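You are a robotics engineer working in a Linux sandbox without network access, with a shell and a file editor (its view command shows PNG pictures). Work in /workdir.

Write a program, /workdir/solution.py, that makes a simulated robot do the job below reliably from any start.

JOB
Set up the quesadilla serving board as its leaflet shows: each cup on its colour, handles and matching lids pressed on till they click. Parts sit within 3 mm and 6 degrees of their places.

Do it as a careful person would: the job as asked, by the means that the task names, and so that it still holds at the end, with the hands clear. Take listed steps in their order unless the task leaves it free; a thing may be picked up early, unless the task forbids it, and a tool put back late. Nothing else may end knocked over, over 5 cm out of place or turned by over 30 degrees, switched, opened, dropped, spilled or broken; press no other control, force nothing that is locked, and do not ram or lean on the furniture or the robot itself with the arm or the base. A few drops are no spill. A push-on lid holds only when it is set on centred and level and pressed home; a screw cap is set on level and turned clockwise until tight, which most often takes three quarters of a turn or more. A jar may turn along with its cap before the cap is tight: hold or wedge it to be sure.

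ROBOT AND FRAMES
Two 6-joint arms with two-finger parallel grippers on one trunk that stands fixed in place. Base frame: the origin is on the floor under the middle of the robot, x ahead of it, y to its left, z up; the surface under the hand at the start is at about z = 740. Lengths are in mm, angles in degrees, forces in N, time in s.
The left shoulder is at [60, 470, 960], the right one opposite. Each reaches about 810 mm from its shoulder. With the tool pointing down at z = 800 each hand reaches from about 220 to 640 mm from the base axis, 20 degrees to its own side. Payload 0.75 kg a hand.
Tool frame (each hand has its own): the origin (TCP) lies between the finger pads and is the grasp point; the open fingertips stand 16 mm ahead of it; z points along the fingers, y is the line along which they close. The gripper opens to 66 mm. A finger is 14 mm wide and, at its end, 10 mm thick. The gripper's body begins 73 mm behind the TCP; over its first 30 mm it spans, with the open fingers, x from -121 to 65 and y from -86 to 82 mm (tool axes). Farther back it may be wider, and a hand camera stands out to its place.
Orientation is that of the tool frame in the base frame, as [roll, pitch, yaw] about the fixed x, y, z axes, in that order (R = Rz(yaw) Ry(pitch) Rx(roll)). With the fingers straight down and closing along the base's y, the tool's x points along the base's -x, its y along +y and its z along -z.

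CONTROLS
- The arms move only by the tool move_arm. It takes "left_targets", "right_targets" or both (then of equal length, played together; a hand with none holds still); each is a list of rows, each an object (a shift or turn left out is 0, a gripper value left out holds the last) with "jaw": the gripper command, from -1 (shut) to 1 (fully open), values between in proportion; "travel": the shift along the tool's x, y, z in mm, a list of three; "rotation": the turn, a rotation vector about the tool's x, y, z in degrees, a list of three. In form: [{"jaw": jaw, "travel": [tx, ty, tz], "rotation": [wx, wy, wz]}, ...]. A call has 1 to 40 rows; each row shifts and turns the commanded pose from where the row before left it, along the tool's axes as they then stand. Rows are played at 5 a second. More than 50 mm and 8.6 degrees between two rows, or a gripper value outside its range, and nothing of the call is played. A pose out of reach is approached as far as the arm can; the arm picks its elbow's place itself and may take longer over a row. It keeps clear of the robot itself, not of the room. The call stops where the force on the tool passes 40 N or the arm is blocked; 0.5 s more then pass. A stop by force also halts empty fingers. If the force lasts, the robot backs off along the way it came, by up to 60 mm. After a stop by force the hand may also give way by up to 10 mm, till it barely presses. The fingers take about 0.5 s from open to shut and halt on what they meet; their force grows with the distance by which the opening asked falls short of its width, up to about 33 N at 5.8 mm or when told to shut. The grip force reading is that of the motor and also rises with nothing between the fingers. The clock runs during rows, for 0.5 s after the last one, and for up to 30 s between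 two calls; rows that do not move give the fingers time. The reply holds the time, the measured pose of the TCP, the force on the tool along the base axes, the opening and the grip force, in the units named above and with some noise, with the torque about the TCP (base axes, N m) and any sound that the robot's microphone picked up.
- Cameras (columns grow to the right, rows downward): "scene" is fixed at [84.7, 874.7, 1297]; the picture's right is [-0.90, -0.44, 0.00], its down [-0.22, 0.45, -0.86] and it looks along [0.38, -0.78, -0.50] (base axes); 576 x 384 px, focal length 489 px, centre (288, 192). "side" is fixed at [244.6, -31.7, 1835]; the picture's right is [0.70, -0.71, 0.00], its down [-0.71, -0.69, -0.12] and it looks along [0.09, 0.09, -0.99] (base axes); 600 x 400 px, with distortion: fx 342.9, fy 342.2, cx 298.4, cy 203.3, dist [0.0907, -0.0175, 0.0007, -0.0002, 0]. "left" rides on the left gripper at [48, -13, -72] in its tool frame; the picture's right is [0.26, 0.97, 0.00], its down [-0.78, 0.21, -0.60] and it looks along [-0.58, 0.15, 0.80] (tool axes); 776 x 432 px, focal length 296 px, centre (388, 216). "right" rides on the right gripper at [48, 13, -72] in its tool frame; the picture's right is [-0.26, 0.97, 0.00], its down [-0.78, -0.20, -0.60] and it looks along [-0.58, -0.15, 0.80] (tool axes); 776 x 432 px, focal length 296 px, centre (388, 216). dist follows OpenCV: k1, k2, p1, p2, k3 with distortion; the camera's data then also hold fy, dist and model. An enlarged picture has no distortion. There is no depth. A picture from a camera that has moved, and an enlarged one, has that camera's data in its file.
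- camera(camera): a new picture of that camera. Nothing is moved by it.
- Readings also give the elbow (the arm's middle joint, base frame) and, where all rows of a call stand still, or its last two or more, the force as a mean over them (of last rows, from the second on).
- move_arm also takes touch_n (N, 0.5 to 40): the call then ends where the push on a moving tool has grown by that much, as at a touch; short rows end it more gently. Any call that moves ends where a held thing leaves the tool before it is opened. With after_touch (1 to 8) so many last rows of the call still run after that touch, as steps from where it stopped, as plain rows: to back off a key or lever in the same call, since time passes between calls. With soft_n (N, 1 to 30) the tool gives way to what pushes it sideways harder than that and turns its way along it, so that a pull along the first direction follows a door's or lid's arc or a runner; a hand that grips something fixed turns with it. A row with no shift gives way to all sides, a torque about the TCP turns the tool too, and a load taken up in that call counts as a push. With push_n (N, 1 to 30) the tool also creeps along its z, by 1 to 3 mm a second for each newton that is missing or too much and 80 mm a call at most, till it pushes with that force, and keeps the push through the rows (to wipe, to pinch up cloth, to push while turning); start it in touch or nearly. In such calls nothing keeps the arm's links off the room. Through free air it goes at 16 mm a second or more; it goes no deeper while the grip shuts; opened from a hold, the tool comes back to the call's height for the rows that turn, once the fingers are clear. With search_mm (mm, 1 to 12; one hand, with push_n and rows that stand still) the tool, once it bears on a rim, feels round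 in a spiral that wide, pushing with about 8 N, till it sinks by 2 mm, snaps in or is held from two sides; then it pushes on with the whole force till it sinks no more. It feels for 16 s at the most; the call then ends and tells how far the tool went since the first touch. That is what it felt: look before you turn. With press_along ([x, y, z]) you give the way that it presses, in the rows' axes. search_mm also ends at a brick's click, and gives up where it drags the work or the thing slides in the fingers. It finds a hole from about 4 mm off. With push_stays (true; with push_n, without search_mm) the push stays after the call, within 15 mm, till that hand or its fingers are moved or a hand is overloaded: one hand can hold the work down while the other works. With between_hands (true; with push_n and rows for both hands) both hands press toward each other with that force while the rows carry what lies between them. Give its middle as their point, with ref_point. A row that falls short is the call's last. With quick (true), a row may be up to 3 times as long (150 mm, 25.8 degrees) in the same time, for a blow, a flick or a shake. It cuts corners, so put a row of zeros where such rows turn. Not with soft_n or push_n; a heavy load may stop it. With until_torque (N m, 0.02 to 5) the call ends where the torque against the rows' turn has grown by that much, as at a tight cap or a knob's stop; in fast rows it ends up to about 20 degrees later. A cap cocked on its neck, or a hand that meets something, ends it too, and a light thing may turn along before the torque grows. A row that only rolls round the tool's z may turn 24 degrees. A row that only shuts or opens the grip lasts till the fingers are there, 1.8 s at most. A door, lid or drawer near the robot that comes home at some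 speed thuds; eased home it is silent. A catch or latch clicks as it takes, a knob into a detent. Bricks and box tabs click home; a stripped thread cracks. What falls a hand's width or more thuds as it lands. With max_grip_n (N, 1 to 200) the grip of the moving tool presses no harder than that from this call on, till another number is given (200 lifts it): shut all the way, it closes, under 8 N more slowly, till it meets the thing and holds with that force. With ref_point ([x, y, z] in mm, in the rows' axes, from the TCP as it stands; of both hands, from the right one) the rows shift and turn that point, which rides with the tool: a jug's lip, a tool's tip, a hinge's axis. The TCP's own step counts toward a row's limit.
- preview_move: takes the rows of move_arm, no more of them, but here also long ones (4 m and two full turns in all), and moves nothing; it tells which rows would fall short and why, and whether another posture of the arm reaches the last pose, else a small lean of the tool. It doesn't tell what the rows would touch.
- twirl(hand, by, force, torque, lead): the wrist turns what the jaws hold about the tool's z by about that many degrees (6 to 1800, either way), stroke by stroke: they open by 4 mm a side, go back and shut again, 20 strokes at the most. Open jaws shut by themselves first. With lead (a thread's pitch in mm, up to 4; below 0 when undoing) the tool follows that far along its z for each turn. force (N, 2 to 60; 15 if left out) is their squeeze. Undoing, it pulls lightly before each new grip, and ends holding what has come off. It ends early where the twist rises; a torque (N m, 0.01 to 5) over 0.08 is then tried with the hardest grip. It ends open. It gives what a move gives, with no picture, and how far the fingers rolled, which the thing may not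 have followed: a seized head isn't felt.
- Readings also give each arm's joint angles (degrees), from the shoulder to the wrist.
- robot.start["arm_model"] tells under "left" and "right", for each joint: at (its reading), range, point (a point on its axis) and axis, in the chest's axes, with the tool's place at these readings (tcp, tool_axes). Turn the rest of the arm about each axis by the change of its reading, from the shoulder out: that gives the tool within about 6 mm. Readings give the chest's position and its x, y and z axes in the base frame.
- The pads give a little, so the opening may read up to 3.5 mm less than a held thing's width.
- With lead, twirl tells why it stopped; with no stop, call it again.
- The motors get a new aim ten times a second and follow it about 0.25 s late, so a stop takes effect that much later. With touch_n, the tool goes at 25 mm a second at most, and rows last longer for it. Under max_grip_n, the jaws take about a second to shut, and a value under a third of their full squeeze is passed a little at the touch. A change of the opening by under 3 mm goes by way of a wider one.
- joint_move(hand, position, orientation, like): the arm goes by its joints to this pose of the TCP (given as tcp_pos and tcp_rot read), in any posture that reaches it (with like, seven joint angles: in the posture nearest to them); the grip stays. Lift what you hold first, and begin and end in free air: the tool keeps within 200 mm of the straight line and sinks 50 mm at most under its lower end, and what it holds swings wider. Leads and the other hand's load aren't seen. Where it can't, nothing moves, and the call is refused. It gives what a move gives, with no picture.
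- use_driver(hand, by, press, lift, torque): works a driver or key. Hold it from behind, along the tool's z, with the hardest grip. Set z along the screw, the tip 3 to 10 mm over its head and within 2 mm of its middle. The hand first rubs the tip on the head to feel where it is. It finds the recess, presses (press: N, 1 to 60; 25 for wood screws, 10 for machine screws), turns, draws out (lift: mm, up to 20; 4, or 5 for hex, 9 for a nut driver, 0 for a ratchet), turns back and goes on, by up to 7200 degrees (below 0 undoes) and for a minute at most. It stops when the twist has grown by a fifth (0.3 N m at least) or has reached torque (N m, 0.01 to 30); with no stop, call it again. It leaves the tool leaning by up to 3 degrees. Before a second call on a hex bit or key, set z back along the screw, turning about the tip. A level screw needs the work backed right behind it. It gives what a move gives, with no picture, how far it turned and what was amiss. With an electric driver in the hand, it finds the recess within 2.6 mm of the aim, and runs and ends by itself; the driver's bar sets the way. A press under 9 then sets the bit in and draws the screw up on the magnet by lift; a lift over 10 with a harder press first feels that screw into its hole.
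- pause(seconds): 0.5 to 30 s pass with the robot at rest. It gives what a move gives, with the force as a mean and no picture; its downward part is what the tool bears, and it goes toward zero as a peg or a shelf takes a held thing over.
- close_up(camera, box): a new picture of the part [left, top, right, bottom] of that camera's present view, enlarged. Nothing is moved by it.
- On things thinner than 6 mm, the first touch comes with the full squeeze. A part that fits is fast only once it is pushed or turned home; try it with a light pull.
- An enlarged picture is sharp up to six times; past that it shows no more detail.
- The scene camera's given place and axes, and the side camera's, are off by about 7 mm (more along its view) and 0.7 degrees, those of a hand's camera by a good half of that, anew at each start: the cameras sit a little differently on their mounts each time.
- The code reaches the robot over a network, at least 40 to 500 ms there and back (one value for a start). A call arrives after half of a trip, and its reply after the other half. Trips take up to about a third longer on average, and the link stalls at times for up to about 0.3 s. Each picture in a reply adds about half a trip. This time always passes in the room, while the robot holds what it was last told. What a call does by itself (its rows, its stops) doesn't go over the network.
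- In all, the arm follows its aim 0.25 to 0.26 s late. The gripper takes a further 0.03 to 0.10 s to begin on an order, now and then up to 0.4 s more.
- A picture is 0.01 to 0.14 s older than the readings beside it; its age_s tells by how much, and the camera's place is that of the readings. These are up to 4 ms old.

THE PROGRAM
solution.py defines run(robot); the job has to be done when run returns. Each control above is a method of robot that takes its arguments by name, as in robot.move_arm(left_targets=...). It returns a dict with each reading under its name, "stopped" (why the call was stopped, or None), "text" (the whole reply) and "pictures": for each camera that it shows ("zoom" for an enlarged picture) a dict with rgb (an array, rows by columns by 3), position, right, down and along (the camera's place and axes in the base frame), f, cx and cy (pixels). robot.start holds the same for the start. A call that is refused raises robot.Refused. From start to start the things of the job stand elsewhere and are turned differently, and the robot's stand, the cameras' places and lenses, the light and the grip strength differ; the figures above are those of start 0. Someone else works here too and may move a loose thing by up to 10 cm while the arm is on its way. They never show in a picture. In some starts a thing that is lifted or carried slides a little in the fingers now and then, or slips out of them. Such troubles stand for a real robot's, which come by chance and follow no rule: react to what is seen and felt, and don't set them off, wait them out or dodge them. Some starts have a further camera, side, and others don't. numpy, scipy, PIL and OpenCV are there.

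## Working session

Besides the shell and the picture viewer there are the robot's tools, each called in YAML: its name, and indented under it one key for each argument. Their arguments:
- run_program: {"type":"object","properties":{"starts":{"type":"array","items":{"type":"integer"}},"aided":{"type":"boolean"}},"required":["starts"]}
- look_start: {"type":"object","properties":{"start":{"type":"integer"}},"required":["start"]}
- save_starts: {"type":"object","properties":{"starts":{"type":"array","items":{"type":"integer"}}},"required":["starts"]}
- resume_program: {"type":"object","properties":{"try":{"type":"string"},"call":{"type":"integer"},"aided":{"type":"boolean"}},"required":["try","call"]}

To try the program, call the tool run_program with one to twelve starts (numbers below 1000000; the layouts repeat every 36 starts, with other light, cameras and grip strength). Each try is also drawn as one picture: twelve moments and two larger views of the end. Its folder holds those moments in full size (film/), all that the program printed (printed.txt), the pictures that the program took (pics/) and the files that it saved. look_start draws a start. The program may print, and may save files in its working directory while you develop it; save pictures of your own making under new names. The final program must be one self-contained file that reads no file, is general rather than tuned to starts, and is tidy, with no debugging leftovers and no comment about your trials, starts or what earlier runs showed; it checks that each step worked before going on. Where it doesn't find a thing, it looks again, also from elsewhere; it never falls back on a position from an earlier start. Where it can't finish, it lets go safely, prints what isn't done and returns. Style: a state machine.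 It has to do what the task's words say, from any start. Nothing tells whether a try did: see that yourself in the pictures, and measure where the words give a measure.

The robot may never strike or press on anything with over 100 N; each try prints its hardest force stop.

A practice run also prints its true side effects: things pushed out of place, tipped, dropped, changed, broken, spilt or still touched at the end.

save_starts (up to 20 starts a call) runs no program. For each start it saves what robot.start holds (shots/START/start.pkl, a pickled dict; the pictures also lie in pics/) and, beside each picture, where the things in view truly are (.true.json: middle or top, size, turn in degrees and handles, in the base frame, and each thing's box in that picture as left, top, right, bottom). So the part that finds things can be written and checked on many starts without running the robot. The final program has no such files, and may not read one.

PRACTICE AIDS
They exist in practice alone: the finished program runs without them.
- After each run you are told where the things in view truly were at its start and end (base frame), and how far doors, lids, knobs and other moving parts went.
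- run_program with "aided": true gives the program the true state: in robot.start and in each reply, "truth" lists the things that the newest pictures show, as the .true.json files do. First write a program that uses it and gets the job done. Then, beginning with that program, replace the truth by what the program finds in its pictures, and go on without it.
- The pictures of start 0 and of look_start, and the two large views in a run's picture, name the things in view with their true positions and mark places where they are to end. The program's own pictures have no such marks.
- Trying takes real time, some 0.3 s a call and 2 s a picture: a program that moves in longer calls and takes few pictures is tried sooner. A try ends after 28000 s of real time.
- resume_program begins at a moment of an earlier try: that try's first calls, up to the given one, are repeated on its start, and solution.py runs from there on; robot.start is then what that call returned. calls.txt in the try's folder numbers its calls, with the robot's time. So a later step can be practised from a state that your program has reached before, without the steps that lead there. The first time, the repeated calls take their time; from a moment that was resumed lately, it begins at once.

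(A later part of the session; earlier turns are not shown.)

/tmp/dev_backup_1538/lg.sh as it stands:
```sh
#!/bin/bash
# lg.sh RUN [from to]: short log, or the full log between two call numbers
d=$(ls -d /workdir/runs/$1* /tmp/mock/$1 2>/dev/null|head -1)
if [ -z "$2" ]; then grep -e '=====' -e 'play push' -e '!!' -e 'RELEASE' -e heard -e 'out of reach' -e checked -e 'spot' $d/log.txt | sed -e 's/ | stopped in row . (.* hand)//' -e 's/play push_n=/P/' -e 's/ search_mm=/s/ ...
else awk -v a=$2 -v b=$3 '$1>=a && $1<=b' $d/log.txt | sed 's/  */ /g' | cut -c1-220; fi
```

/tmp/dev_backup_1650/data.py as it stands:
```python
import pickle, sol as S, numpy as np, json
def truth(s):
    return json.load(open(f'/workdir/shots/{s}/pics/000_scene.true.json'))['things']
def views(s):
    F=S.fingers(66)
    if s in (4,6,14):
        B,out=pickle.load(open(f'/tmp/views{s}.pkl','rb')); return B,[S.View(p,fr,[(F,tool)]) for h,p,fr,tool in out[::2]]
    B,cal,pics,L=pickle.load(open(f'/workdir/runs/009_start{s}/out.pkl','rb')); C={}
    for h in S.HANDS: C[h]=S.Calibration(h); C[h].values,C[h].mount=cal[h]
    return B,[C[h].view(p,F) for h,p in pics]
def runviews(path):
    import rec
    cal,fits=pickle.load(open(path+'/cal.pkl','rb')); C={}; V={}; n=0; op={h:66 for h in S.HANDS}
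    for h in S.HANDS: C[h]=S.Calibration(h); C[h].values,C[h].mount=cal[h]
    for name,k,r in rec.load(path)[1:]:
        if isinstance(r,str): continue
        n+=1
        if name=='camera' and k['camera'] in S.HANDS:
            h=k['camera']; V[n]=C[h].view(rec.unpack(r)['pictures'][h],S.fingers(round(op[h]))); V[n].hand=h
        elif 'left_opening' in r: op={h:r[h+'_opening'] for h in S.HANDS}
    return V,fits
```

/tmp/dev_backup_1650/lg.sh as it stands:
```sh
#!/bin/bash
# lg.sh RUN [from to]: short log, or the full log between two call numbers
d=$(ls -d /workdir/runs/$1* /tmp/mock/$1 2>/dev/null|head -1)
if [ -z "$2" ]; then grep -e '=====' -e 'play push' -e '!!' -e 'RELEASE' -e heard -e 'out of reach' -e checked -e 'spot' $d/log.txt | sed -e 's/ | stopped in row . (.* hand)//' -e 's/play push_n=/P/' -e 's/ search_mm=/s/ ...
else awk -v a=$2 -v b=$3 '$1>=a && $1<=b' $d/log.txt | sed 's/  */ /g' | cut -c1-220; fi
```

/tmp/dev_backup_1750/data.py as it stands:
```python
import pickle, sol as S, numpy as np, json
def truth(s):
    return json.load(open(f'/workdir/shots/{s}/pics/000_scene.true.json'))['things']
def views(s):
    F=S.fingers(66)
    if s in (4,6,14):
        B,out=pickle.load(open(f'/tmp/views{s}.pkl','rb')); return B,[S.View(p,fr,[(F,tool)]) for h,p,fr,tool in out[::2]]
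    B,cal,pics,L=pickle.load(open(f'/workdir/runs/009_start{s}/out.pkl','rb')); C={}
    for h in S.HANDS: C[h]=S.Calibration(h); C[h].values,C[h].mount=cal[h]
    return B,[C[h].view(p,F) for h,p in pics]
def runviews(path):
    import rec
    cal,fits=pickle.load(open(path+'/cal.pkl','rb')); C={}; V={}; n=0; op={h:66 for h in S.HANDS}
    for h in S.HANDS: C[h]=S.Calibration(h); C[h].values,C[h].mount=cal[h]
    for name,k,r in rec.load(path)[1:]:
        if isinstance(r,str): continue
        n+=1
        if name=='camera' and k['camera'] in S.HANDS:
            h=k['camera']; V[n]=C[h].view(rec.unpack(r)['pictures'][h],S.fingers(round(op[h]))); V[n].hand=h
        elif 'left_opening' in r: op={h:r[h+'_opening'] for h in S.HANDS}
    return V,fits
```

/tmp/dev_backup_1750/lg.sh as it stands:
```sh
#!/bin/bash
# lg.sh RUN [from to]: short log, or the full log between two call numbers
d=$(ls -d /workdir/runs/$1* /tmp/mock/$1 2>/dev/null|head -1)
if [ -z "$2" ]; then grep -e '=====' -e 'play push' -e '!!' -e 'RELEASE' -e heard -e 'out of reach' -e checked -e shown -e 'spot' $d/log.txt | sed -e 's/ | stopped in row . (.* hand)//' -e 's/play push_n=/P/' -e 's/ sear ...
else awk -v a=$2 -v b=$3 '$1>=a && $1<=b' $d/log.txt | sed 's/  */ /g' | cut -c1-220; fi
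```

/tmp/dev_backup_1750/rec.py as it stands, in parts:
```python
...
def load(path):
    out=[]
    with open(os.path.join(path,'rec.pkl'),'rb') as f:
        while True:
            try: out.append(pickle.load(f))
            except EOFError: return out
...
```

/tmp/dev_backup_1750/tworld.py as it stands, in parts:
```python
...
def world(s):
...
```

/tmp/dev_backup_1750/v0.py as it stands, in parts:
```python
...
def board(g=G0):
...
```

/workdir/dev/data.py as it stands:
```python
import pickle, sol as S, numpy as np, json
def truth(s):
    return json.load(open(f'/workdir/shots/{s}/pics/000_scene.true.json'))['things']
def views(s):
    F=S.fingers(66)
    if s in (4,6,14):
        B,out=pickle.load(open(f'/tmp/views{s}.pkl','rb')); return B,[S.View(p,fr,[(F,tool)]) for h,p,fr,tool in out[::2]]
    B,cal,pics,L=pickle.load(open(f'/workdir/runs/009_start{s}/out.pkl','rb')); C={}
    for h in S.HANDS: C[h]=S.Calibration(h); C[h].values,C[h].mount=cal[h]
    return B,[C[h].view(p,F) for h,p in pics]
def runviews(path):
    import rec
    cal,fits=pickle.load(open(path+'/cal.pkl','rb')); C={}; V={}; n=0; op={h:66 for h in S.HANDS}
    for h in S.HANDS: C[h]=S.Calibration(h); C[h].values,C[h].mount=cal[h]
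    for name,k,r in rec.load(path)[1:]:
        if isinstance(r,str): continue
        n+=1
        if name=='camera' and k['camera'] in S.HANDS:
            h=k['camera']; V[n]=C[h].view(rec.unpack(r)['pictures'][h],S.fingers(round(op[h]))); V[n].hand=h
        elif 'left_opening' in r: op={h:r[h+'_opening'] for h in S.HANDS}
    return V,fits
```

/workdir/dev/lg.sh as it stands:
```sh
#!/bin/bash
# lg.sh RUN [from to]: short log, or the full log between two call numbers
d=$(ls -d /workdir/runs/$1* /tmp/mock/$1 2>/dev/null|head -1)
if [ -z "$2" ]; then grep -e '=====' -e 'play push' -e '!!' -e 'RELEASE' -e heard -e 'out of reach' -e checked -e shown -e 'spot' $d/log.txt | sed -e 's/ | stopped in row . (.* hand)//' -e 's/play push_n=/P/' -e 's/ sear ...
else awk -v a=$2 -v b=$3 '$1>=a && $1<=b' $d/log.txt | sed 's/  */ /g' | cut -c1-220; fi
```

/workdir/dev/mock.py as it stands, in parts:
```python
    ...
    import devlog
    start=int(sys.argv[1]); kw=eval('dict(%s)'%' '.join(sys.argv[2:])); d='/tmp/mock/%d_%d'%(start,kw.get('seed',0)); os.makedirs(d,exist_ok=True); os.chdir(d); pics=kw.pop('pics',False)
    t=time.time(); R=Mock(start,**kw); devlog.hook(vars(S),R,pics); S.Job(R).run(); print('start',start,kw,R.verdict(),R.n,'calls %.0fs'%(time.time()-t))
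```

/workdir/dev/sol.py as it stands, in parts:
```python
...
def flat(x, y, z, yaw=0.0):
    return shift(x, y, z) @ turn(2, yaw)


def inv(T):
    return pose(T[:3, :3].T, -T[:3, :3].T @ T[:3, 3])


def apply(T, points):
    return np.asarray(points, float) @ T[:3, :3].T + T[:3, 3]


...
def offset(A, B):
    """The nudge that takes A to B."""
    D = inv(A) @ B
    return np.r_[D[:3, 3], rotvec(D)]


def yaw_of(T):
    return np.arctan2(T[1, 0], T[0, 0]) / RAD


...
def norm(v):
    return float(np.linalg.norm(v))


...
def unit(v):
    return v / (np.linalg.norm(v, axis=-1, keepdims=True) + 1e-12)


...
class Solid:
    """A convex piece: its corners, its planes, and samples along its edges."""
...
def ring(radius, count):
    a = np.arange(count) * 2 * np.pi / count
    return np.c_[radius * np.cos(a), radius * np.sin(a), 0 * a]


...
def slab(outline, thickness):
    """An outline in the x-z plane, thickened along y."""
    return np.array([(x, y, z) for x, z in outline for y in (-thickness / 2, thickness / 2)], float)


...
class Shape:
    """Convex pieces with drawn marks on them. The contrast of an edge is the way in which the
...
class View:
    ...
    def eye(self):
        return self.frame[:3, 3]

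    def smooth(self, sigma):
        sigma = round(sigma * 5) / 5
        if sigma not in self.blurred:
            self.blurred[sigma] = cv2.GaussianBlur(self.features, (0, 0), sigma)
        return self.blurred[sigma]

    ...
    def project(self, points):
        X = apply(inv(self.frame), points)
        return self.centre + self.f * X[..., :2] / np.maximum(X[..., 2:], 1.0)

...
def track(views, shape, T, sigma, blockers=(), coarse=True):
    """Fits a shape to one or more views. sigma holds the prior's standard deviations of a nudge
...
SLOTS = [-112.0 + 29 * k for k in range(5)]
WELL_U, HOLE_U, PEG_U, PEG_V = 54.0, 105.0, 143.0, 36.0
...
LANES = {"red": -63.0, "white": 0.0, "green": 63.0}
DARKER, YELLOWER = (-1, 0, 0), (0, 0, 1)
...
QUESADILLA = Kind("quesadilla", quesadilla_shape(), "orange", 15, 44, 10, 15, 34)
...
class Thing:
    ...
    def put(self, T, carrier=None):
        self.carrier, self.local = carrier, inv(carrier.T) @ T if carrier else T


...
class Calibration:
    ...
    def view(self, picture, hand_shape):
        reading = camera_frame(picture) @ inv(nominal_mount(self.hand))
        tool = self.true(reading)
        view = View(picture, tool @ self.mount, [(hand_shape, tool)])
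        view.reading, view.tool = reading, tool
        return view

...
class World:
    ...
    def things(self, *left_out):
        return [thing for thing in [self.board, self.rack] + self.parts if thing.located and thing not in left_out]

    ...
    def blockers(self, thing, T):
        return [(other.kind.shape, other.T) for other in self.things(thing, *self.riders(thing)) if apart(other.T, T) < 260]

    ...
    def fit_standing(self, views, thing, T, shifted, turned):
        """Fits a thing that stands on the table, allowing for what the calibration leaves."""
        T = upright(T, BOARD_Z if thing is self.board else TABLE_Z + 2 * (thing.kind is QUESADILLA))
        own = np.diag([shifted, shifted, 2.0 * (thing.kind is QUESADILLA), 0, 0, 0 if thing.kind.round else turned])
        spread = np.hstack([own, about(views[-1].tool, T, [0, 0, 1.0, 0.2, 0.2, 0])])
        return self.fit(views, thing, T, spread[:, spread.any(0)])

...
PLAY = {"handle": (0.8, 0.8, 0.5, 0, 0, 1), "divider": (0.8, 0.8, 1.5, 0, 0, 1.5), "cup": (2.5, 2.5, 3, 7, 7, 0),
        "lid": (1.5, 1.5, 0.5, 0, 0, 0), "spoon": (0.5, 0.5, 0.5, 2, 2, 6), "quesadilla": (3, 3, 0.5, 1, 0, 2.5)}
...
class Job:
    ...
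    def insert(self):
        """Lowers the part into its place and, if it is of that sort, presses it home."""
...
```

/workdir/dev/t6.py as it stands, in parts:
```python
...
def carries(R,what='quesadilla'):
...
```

```bash
cd /workdir/dev; python - <<'EOF'
import data
for s in (0,7,16):
    for t in data.truth(s):
        if 'ques' in t['name']: print(s,{k:v for k,v in t.items() if k not in('name','box')})
EOF
cat fitdim.py | head -40; grep -n "fit 17[89]\|fit 180" /workdir/runs/020_start7/log.txt | cut -c1-150
python - <<'EOF'
import sys; sys.path.insert(0,'/workdir/dev')
import cv2,numpy as np
d='/workdir/runs/020_start7/dbg/'
im=cv2.imread(d+'180.jpg'); print(im.shape)
cv2.imwrite('/tmp/m.png',cv2.resize(np.hstack([im[0:330,180:560],im[0:330,776+180:776+560]]),None,fx=2.4,fy=2.4,interpolation=cv2.INTER_CUBIC))
EOF
```

```text
0 {'centre': [582.0, 441.0, 770.0], 'size': [15.0, 103.0, 52.0], 'yaw': -100.0, 'tilt': 0, 'foot_top_z': [744.0, 795.0]}
0 {'centre': [576.0, 408.0, 770.0], 'size': [15.0, 103.0, 52.0], 'yaw': -100.0, 'tilt': 0, 'foot_top_z': [744.0, 795.0]}
0 {'centre': [569.0, 374.0, 770.0], 'size': [15.0, 103.0, 52.0], 'yaw': -100.0, 'tilt': 0, 'foot_top_z': [744.0, 795.0]}
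0 {'centre': [632.0, 104.0, 766.0], 'size': [15.0, 103.0, 52.0], 'yaw': 169.0, 'tilt': 0, 'foot_top_z': [740.0, 791.0]}
7 {'centre': [565.0, 441.0, 770.0], 'size': [15.0, 103.0, 52.0], 'yaw': -90.0, 'tilt': 0, 'foot_top_z': [744.0, 795.0]}
7 {'centre': [564.0, 407.0, 770.0], 'size': [15.0, 103.0, 52.0], 'yaw': -90.0, 'tilt': 0, 'foot_top_z': [744.0, 795.0]}
7 {'centre': [564.0, 373.0, 770.0], 'size': [15.0, 103.0, 52.0], 'yaw': -90.0, 'tilt': 0, 'foot_top_z': [744.0, 795.0]}
7 {'centre': [648.0, 362.0, 766.0], 'size': [15.0, 103.0, 52.0], 'yaw': -177.0, 'tilt': 0, 'foot_top_z': [740.0, 791.0]}
16 {'centre': [550.0, 336.0, 770.0], 'size': [15.0, 103.0, 52.0], 'yaw': -90.0, 'tilt': 0, 'foot_top_z': [744.0, 795.0]}
16 {'centre': [459.0, 337.0, 766.0], 'size': [15.0, 103.0, 52.0], 'yaw': 176.0, 'tilt': 0, 'foot_top_z': [740.0, 791.0]}
16 {'centre': [672.0, 329.0, 766.0], 'size': [15.0, 103.0, 52.0], 'yaw': 68.0, 'tilt': 0, 'foot_top_z': [740.0, 791.0]}
16 {'centre': [550.0, 234.0, 770.0], 'size': [15.0, 103.0, 52.0], 'yaw': -90.0, 'tilt': 0, 'foot_top_z': [744.0, 795.0]}
import numpy as np, sol as S
from scipy.spatial import cKDTree
def measure(e,half,step):
    t=e.responses(half,step); r=np.arange(len(t))
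    pk=(t*np.exp(-.5*(np.arange(-half,half+1)/half)**2))[:,1:-1].argmax(1)+1
    a,b,c=t[r,pk-1],t[r,pk],t[r,pk+1]
    found=(pk-half+np.clip((a-c)/(2*(a-2*b+c)-1e-9),-1,1))*step
    return found,b**2/(b**2+.02**2)*(b>.9*np.maximum(a,c))*e.weight
def fitdim(make,g,gs,obs,sched=((6,2),(5,1.5),(4,1),(3,1),(3,1),(3,1)),verbose=True):
    "make(g,arg)->Shape; obs: dict(views=[(view,arg)],T,sigma,blockers)"
    g=dict(g); g0=dict(g); keys=list(gs); n=len(keys)
    for o in obs: o['d']=np.zeros(6); o['sigma']=np.maximum(np.array(o['sigma'],float),1e-3)
    for half,step in sched:
        cache={}
        def sh(k,arg):
            if (k,arg) not in cache: cache[k,arg]=make(g if k is None else {**g,k:g[k]+.25},arg)
            return cache[k,arg]
        rows=[]
        for o in obs:
            T=S.nudge(o['T'],o['d']); A=[];J=[];F=[];W=[]
            for v,arg in o['views']:
                e=S.Edges(v,sh(None,arg),T,o.get('blockers',()))
                if len(e.uv)<3: continue
                f,w=measure(e,half,step); cols=[]
                for k in keys:
                    e2=S.Edges(v,sh(k,arg),T,o.get('blockers',()))
                    i=cKDTree(np.c_[e2.uv,e2.normal*10,e2.marks[:,:3]*2]).query(np.c_[e.uv,e.normal*10,e.marks[:,:3]*2])[1]
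                    d=((e2.uv[i]-e.uv)*(e.normal+e2.normal[i])/2).sum(1)/.25
                    d[np.abs(d)>4*v.f/np.linalg.norm(v.eye-T[:3,3])+10]=0; cols.append(d)
                A.append(np.array(cols).T);J.append(e.jacobian);F.append(f);W.append(w*min(1,100/max(w.sum(),1)))
            rows.append((np.vstack(A),np.vstack(J),np.concatenate(F),np.concatenate(W)) if A else None)
        N=n+6*len(obs); x=np.zeros(N)
        prior=np.r_[[1/gs[k]**2 for k in keys],np.concatenate([1/o['sigma']**2 for o in obs])]
        cur=np.r_[[g[k]-g0[k] for k in keys],np.concatenate([o['d'] for o in obs])]
        for it in range(6):
            H=np.diag(prior); b=-prior*cur; ss=sw=st=0
            for i,r in enumerate(rows):
                if r is None: continue
                idx=np.r_[:n,n+6*i:n+6*i+6]; M=np.c_[r[0],r[1]]; res=r[2]-M@x[idx]
                w=r[3]/(1+(res/(.45*half*step))**2)**2
689:500 fit 178 spoon sup 0.87 seen 106 share 0.86 d [-0.0 -0.1 -0.0 -0.1 -0.4 -0.8] at [329.9  18.5 750.3]
693:502 fit 179 quesadilla sup 0.64 seen 207 share 1.00 d [ 0.8  0.6 -3.5  0.2  0.0  1.0] at [569.1 442.1 738.5]
695:504 fit 180 quesadilla sup 0.57 seen 379 share 0.91 d [-0.1 -0.1 -3.6  0.2  0.0 -0.3] at [569.0 442.1 738.4]
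(432, 1552, 3)
```

View /tmp/m.png

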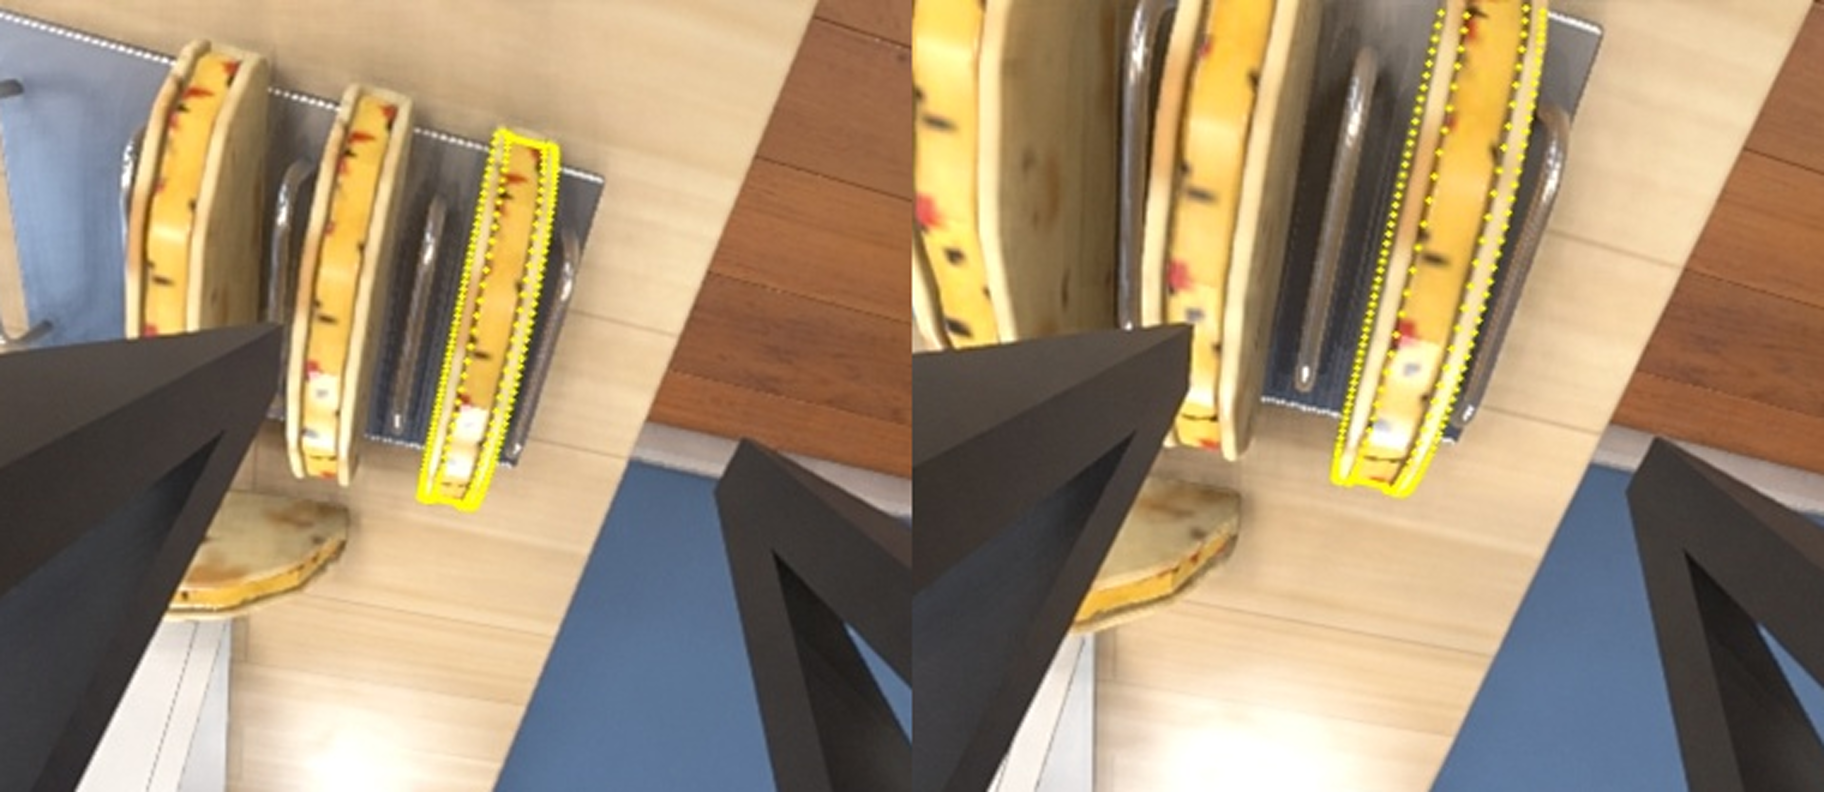

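```bash
cd /workdir/dev; python t6.py 019_start15 | cut -c1-110; cat > t7.py <<'EOF'
import sys,numpy as np, sol as S, snaps, cv2, t6
from sol import *
def unmoved(a,b,T):
    strip=apply(T,np.insert(50*ring(1,160)[8:73,:2],1,0,axis=1))
    mask=np.zeros(a.size[::-1],np.uint8)
    cv2.polylines(mask,[a.project(strip).astype(np.int32)],False,1,15)
    mask*=cv2.erode(a.free,np.ones((9,9))); mask[:14]=0; mask[-14:]=0
    A,B=(np.ascontiguousarray(v.smooth(1.0)[...,0]) for v in (a,b))
    pts=cv2.goodFeaturesToTrack(A,10,0.08,9,mask=mask,blockSize=7)
    out=[]
    for x,y in pts.reshape(-1,2).astype(int):
        out.append(cv2.matchTemplate(B[y-9:y+10,x-9:x+10],A[y-7:y+8,x-7:x+8],cv2.TM_CCOEFF_NORMED).max())
    return np.array(out)
for run in sys.argv[1:]:
    R=snaps.Run('/workdir/runs/'+run); res=[]
    for c in t6.carries(R):
        sh=[x for x in R.snaps if x['state']=='SHOW' and x['hand']==c[0]['hand'] and 0<c[0]['n']-x['n']<14]
        c=sh[-1:]+c; a=R.view(c[0]); T=c[0]['things'][c[0]['part']][1]
        res.append('%d%s:'%(c[0]['n'],'S'*len(sh))+','.join('%.2f'%np.median(unmoved(a,R.view(x),T)) for x in c[1:4]))
    print(run,' '.join(res))
EOF
python t7.py 019_start15 020_start7 020_start8 020_start11 020_start16 020_start17 020_start0
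```

```text
## 019_start15
1005 lean  1 op 13.4 [-0.8 -0.6] t1 [-0.5  0.1] t2 fit [-0.6 -1.4]
1042 lean 15 op 13.2 [-0.1 -0.9] t1 [-0.3 -0.6] t2 fit [-0.5 -1.3]
1079 lean 31 op 13.6 [-1.8 -0.2] t0 [-1.5 -0.5] t1 fit [-0.5 -0.8]
1116 lean 38 op 13.3 [-0.6 -5.0] t0 [-0.8 -3.8] t1 fit [-0.7 -3.0]
1152 lean  1 op 11.9 [ 0.2 -0.0] t1 [ 1.3  0.0] t1 fit [-1.1 -1.9]
1286 lean  1 op 11.6 [ 0.8 -0.3] t1 [ 1.0 -0.9] t2 fit [-1.1 -2.2]
019_start15 996S:1.00,1.00 1033S:1.00,0.98 1070S:0.90,0.91 1107S:0.73,0.66 1143S:1.00,0.99 1277S:1.00,1.00
020_start7 512:1.00,0.99 543:0.99,0.92 569:0.99,1.00 598:1.00,0.96 624:1.00,1.00 664:1.00,1.00
020_start8 629:1.00,1.00 658:1.00,0.99 686:1.00,0.99 713:1.00,0.99 746:1.00,1.00 863:1.00,0.02 891:1.00,0.99 917:1.00,1.00 944:1.00,0.99
020_start11 581:0.99,0.97 608:0.99,0.89 634:1.00,1.00 662:1.00,0.99 689:0.95,0.93 738:0.99,0.46,0.29 876:0.99,0.97 903:0.93,0.82 930:0.91,0.77
020_start16 569:1.00,0.99 595:1.00,1.00 626:1.00,1.00 660:1.00,0.98 689:1.00,0.99 717:1.00,1.00
020_start17 553:1.00,1.00 581:0.99,0.94 607:1.00,1.00 640:1.00,1.00 671:1.00,1.00 698:1.00,0.99 726:1.00,1.00 752:0.99,0.98 779:1.00,1.00
020_start0 579:1.00,0.99 608:0.99,0.98 636:0.99,0.97 663:0.98,0.97 694:0.99,0.99 726:1.00,1.00 757:1.00,1.00 790:1.00,1.00 821:1.00,0.99 879:1.00,0.99 913:1.00,1.00 948:1.00,1.00
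```

```bash
cd /workdir/dev; cat > t8.py <<'EOF'
"dataset: views of quesadillas standing on the board, with their true place in the board's frame"
import sys,numpy as np, sol as S, snaps, pickle, t6
from sol import *
def true_board(tr,B):
    b=[t for t in tr if 'board' in t['name']]
    if not b: return None
    b=b[0]; yaw=b['yaw']+180*(abs((b['yaw']-yaw_of(B)+180)%360-180)>90); T=flat(*b['centre'][:2],764,yaw); P=[((0,0),b['centre'][:2],2)]
    for t in tr:
        p=apply(inv(T),t['centre'])
        seats=[(u,0) for u in SLOTS] if t['name']=='divider' else [(HOLE_U,v) for v in LANES.values()] if 'spoon' in t['name'] else []
        P+=[(s,t['centre'][:2],1) for s in seats if norm(p[:2]-s)<3]
    r=least_squares(lambda x:np.concatenate([w*(apply(flat(x[0],x[1],0,x[2]),(*s,0))[:2]-c) for s,c,w in P]),[*b['centre'][:2],yaw]).x
    return flat(r[0],r[1],764,r[2])
out=[]
for run in '019_start15 020_start7 020_start8 020_start11 020_start16 020_start17 020_start0'.split():
    R=snaps.Run('/workdir/runs/'+run)
    for i,x in enumerate(R.snaps[:-1]):
        if x['state']!='CHECK' or x['things'][0][1] is None: continue
        B=x['things'][0][1]; tr=t6.things(x['truth']); Bt=true_board(tr,B)
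        if Bt is None: continue
        W,allt=R.world(x); qs=[]
        for k,p in enumerate(allt):
            if p.kind is QUESADILLA and p.carrier is W.board:
                c=[apply(inv(Bt),t['centre']) for t in tr if 'ques' in t['name']]; c=[q for q in c if norm(q[:2]-p.local[:2,3])<9]
                if c: qs.append((k,c[0]))
        if qs:
            v=R.view(x); f=W.fit_standing([v],W.board,W.board.T,2,1)
            out.append(dict(run=run,n=x['n'],B=f.T,qs=qs))
pickle.dump(out,open('/tmp/q8.pkl','wb')); print(len(out))
EOF
python t8.py; cat > t9.py <<'EOF'
import sys,numpy as np, sol as S, snaps, pickle
from sol import *
D=pickle.load(open('/tmp/q8.pkl','rb'))
def shape(a=51.9,b=50.8,c=51.1,d=49.1,seam=4.6,outer=7.35,ws=1,n=32):
    arc, inner = (ring(1, n)[:n//2+1, :2] * size for size in ((a, b), (c, d)))
    seams = [np.r_[np.insert(p + t * (q - p), 1, side * seam), np.insert(unit(q - p), 1, 0), 0, -side, 0, YELLOWER, ws]
             for side in (1, -1) for p, q in zip(arc, arc[1:]) for t in (1 / 6, 3 / 6, 5 / 6)]
    layers = [Solid(slab(inner, 2*seam-.1), 0.7)] + [Solid(slab(arc, outer-seam+.05) + (0, y, 0)) for y in (-(outer+seam)/2, (outer+seam)/2)]
    return Shape(layers, [np.array(seams)], [YELLOWER, (0, 0, 0), (0, 0, 0)], crease=0)
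variants={k:shape(**eval('dict(%s)'%k)) for k in sys.argv[1:]}
rows={k:[] for k in variants}; R=None; name=None
for d in D:
    if d['run']!=name: name=d['run']; R=snaps.Run('/workdir/runs/'+name)
    x=R.by[d['n']]; W,allt=R.world(x); W.board.put(d['B']); v=R.view(x)
    for k,c in d['qs']:
        p=allt[k]; eye=apply(inv(d['B']),v.eye)-c
        if abs(eye[0])>110: continue
        for key,sh in variants.items():
            T=d['B']@flat(c[0],c[1],0,90); f=track([v],sh,T,PLAY['quesadilla'],W.blockers(p,T)); e=offset(T,f.T)
            rows[key].append((np.degrees(np.arctan2(eye[1],eye[2])),e[0],e[1],f.support,f.share,norm(eye),e[5]))
for key,r in rows.items():
    r=np.array(r); print(key)
    for lo,hi in ((-60,-25),(-25,-12),(-12,-4),(-4,4),(4,60)):
        m=(r[:,0]>=lo)&(r[:,0]<hi)&(r[:,4]>.5)
        if m.any(): print('  eye %d..%d n=%d  x %.2f+-%.2f  y %.2f+-%.2f sup %.2f dist %.0f'%(lo,hi,m.sum(),r[m,1].mean(),r[m,1].std(),r[m,2].mean(),r[m,2].std(),r[m,3].mean(),r[m,5].mean()))
EOF
time python t9.py "" "a=52.4,c=52" "b=50,d=48.3" "a=51.5,b=51.5,c=50,d=50"
```

```text
140

  eye -60..-25 n=26  x 1.47+-0.69  y -0.01+-0.63 sup 0.67 dist 185
  eye -25..-12 n=50  x 0.75+-0.85  y -0.22+-0.69 sup 0.70 dist 191
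  eye -12..-4 n=13  x 0.20+-1.20  y -0.08+-0.42 sup 0.70 dist 242
  eye -4..4 n=165  x 0.33+-0.70  y 0.06+-0.52 sup 0.64 dist 186
  eye 4..60 n=3  x -0.98+-1.38  y -0.58+-0.50 sup 0.73 dist 174
a=52.4,c=52
  eye -60..-25 n=26  x 0.91+-0.73  y -0.07+-0.71 sup 0.67 dist 185
  eye -25..-12 n=50  x 0.19+-0.90  y -0.25+-0.72 sup 0.69 dist 191
  eye -12..-4 n=13  x -0.33+-1.40  y 0.01+-0.47 sup 0.70 dist 242
  eye -4..4 n=165  x 0.46+-0.87  y 0.11+-0.55 sup 0.63 dist 186
  eye 4..60 n=3  x -0.77+-1.66  y -0.53+-0.56 sup 0.72 dist 174
b=50,d=48.3
  eye -60..-25 n=26  x 1.92+-0.73  y -0.04+-0.63 sup 0.69 dist 185
  eye -25..-12 n=50  x 1.00+-0.87  y -0.21+-0.65 sup 0.71 dist 191
  eye -12..-4 n=13  x 0.23+-1.17  y -0.15+-0.39 sup 0.71 dist 242
  eye -4..4 n=165  x 0.33+-0.67  y -0.06+-0.48 sup 0.65 dist 186
  eye 4..60 n=3  x -1.68+-1.69  y -0.84+-0.54 sup 0.75 dist 174
a=51.5,b=51.5,c=50,d=50
  eye -60..-25 n=26  x 1.49+-0.65  y 0.08+-0.65 sup 0.67 dist 185
  eye -25..-12 n=50  x 1.11+-0.73  y -0.19+-0.72 sup 0.70 dist 191
  eye -12..-4 n=13  x 0.77+-1.16  y -0.09+-0.41 sup 0.69 dist 242
  eye -4..4 n=165  x -0.09+-0.83  y 0.08+-0.52 sup 0.60 dist 186
  eye 4..60 n=3  x -0.57+-0.76  y -0.46+-0.46 sup 0.70 dist 174
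real	0m55.843s
user	1m47.871s
sys	0m0.460s
```

```bash
cd /workdir/dev; python t9.py "a=52.4,b=51.6,c=52,d=50" "a=52.3,b=52,c=51.3,d=50.6"; bash lg.sh 020_start8 765 800 | grep -v "fit.*board" | cut -c1-140; bash lg.sh 020_start7 638 647 | grep -v "fit.*board" | cut -c1-140
```

```text
a=52.4,b=51.6,c=52,d=50
  eye -60..-25 n=26  x 0.38+-0.64  y -0.05+-0.76 sup 0.66 dist 185
  eye -25..-12 n=50  x -0.09+-0.87  y -0.27+-0.79 sup 0.67 dist 191
  eye -12..-4 n=13  x -0.37+-1.42  y 0.08+-0.53 sup 0.70 dist 242
  eye -4..4 n=165  x 0.44+-0.91  y 0.24+-0.62 sup 0.62 dist 186
  eye 4..60 n=3  x 0.55+-0.86  y -0.39+-0.64 sup 0.70 dist 174
a=52.3,b=52,c=51.3,d=50.6
  eye -60..-25 n=26  x 0.43+-0.62  y 0.01+-0.71 sup 0.65 dist 185
  eye -25..-12 n=50  x 0.12+-0.79  y -0.25+-0.83 sup 0.67 dist 191
  eye -12..-4 n=13  x 0.02+-1.26  y 0.09+-0.55 sup 0.69 dist 242
  eye -4..4 n=165  x 0.30+-0.84  y 0.30+-0.65 sup 0.62 dist 186
  eye 4..60 n=3  x 0.85+-0.37  y -0.26+-0.67 sup 0.69 dist 174
765 fit 306 quesadilla sup 0.47 seen 390 share 0.96 d [-3.8 -3.5 -0.1 0.4 0.0 1.7] at [417.4 119.6 763.8]
765 checked quesadilla [-1.1 -3.5 -0.1 0.4 -0.0 1.7] NOT OK TRUE [-1.7 -3.4 0.6] yaw 1 tilt 0
765 ===== quesadilla from [417.4 119.6 763.8] to [-39.5 0.0] left cost 4.7 lean 16 open 20
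766 move l 15 [408.0 118.2 891.9] err [ 1.8 -0.3 1.9] 0.5 Fz -0.3 op 65.9 
767 fit 308 quesadilla sup 0.66 seen 134 share 0.70 d [-1.6 -0.6 0.0 -0.0 0.0 -0.5] at [415.6 118.9 764.1]
768 move l 4 [426.2 118.9 847.2] err [ 1.2 1.1 -0.2] 0.2 Fz 0.8 op 65.9 
769 fit 310 quesadilla sup 0.64 seen 280 share 0.75 d [ 1.4 -0.1 0.0 0.0 0.0 -0.4] at [416.9 118.9 764.2]
769 -- GRASP
770 move l 3 [424.8 118.8 835.7] err [ 1.1 -0.2 1.3] 0.2 Fz 3.0 op 19.6 
771 move l 2 [424.5 118.8 832.7] err [ 0.8 -0.5 0.3] 0.2 Fz 1.2 op 19.6 
772 move l 1 [424.5 118.8 832.7] err [ 0.5 -0.5 -0.1] 0.1 Fz 2.1 op 19.6 
773 move l 3 [422.6 118.8 821.0] err [ 1.2 -1.0 7.0] 0.6 Fz 15.5 op 18.9 
773 !! GRASP: the hand does not get to the quesadilla
773 -- RECOVER
775 play max_grip_n=200.0 [423.9 116.9 829.5] op 26.8 grip 0.2 F [-1.7 1.3 6.2] 
776 move l 3 [423.9 116.9 837.5] err [-0.9 1.3 -4.0] 0.3 Fz -2.7 op 27.0 
777 move l 5 [423.9 116.9 869.5] err [-1.2 0.5 -4.4] 0.3 Fz -3.3 op 27.0 
777 ===== quesadilla from [416.9 118.9 764.2] to [-39.5 0.0] left cost 5.7 lean 16 open 20
778 move l 1 [422.7 117.4 865.1] err [ 0.4 -1.6 0.0] 0.5 Fz -0.9 op 27.0 
780 move l 7 [375.1 116.4 877.6] err [ 0.6 -0.3 -0.1] 0.3 Fz -0.4 op 66.1 
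781 fit 312 quesadilla sup 0.66 seen 127 share 0.66 d [ 1.2 0.0 0.0 -0.0 -0.0 -0.2] at [418.4 118.8 764.2]
782 move l 4 [414.2 118.1 849.1] err [1.3 0.2 0.9] 0.3 Fz 0.1 op 66.1 
783 fit 314 quesadilla sup 0.67 seen 223 share 0.58 d [-0.3 -0.0 0.0 0.0 -0.0 -0.0] at [418.1 118.8 764.3]
783 -- GRASP
784 move l 4 [416.6 118.3 837.5] err [ 1.4 -1.9 3.1] 0.7 Fz 1.9 op 20.0 
785 move l 3 [416.9 118.3 834.6] err [-0.6 0.1 0.1] 0.5 Fz 2.2 op 20.0 
786 move l 4 [418.8 118.4 822.8] err [-0.6 -2.6 6.8] 1.3 Fz 9.2 op 19.9 
786 !! GRASP: the hand does not get to the quesadilla
786 -- RECOVER
788 play max_grip_n=200.0 [418.3 115.6 830.8] op 27.7 grip 0.1 F [-3.0 2.3 4.2] 
789 move l 3 [418.3 115.6 838.8] err [ 0.6 -0.6 -3.9] 0.6 Fz -2.6 op 27.8 
790 move l 5 [418.3 115.6 870.8] err [-2.2 4.0 -7.9] 0.2 Fz -4.0 op 27.8 
790 ===== quesadilla from [418.1 118.8 764.3] to [-39.5 0.0] left cost 6.6 lean 0 open 20
791 move l 1 [416.0 119.6 865.7] err [-0.5 0.5 -3.1] 0.4 Fz -1.6 op 27.8 
793 move l 6 [391.5 117.0 887.3] err [-0.1 0.4 0.3] 0.2 Fz -0.9 op 65.8 
794 fit 316 quesadilla sup 0.67 seen 132 share 0.67 d [-0.3 0.1 0.0 -0.0 0.0 0.1] at [417.8 119.1 764.2]
795 move l 4 [421.1 118.6 849.2] err [ 0.7 0.4 -0.6] 0.3 Fz 0.8 op 65.8 
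796 fit 318 quesadilla sup 0.66 seen 249 share 0.62 d [ 0.2 -0.0 0.0 -0.0 0.0 -0.1] at [417.8 119.0 764.3]
796 -- GRASP
797 move l 3 [421.1 118.6 837.3] err [ 1.3 -0.3 1.4] 0.4 Fz 2.0 op 19.9 
798 move l 2 [421.1 118.6 834.3] err [ 0.4 -0.1 0.7] 0.2 Fz 2.4 op 19.9 
799 move l 4 [421.1 118.7 822.3] err [-0.3 -3.0 6.7] 0.7 Fz 10.6 op 19.3 
799 !! GRASP: the hand does not get to the quesadilla
799 -- RECOVER
638 fit 252 quesadilla sup 0.58 seen 339 share 0.86 d [-0.5 0.3 -0.1 -0.1 0.0 0.5] at [382.1 195.9 763.9]
638 checked quesadilla [-0.5 0.3 -0.1 -0.1 0.0 0.5] ok TRUE [-2.4 0.7 0.6] yaw 1 tilt 0
638 ===== quesadilla from [648.6 360.8 741.2] to [-97.5 0.0] left cost 6.8 lean 16 open 25
639 move l 26 [646.8 351.6 869.3] err [-0.2 0.6 -1.4] 0.3 Fz -0.4 op 65.8 
640 fit 253 quesadilla sup 0.69 seen 204 share 1.00 d [ 2.9 0.0 -3.1 0.1 -0.0 0.7] at [648.5 363.8 738.9]
641 move l 4 [648.1 374.4 821.9] err [-1.5 0.7 -3.0] 0.2 Fz 1.0 op 65.8 
642 fit 254 quesadilla sup 0.64 seen 405 share 1.00 d [-0.7 -0.1 -3.6 0.0 0.0 -0.0] at [648.6 363.1 738.4]
642 -- GRASP
643 move l 3 [648.3 370.9 809.9] err [-0.8 0.3 0.6] 0.1 Fz 0.6 op 25.1 
644 move l 4 [648.4 368.7 795.2] err [0.4 0.3 1.2] 0.3 Fz 0.6 op 25.1 
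645 move l 3 [648.4 368.7 790.2] err [ 2.7 -0.3 3.1] 0.8 Fz 2.1 op 25.1 
646 move l 2 [648.4 368.7 790.2] err [-2.0 0.2 -5.8] 0.1 Fz 0.7 op 25.1 
646 !! GRASP: the hand does not get to the quesadilla
646 -- RECOVER
```

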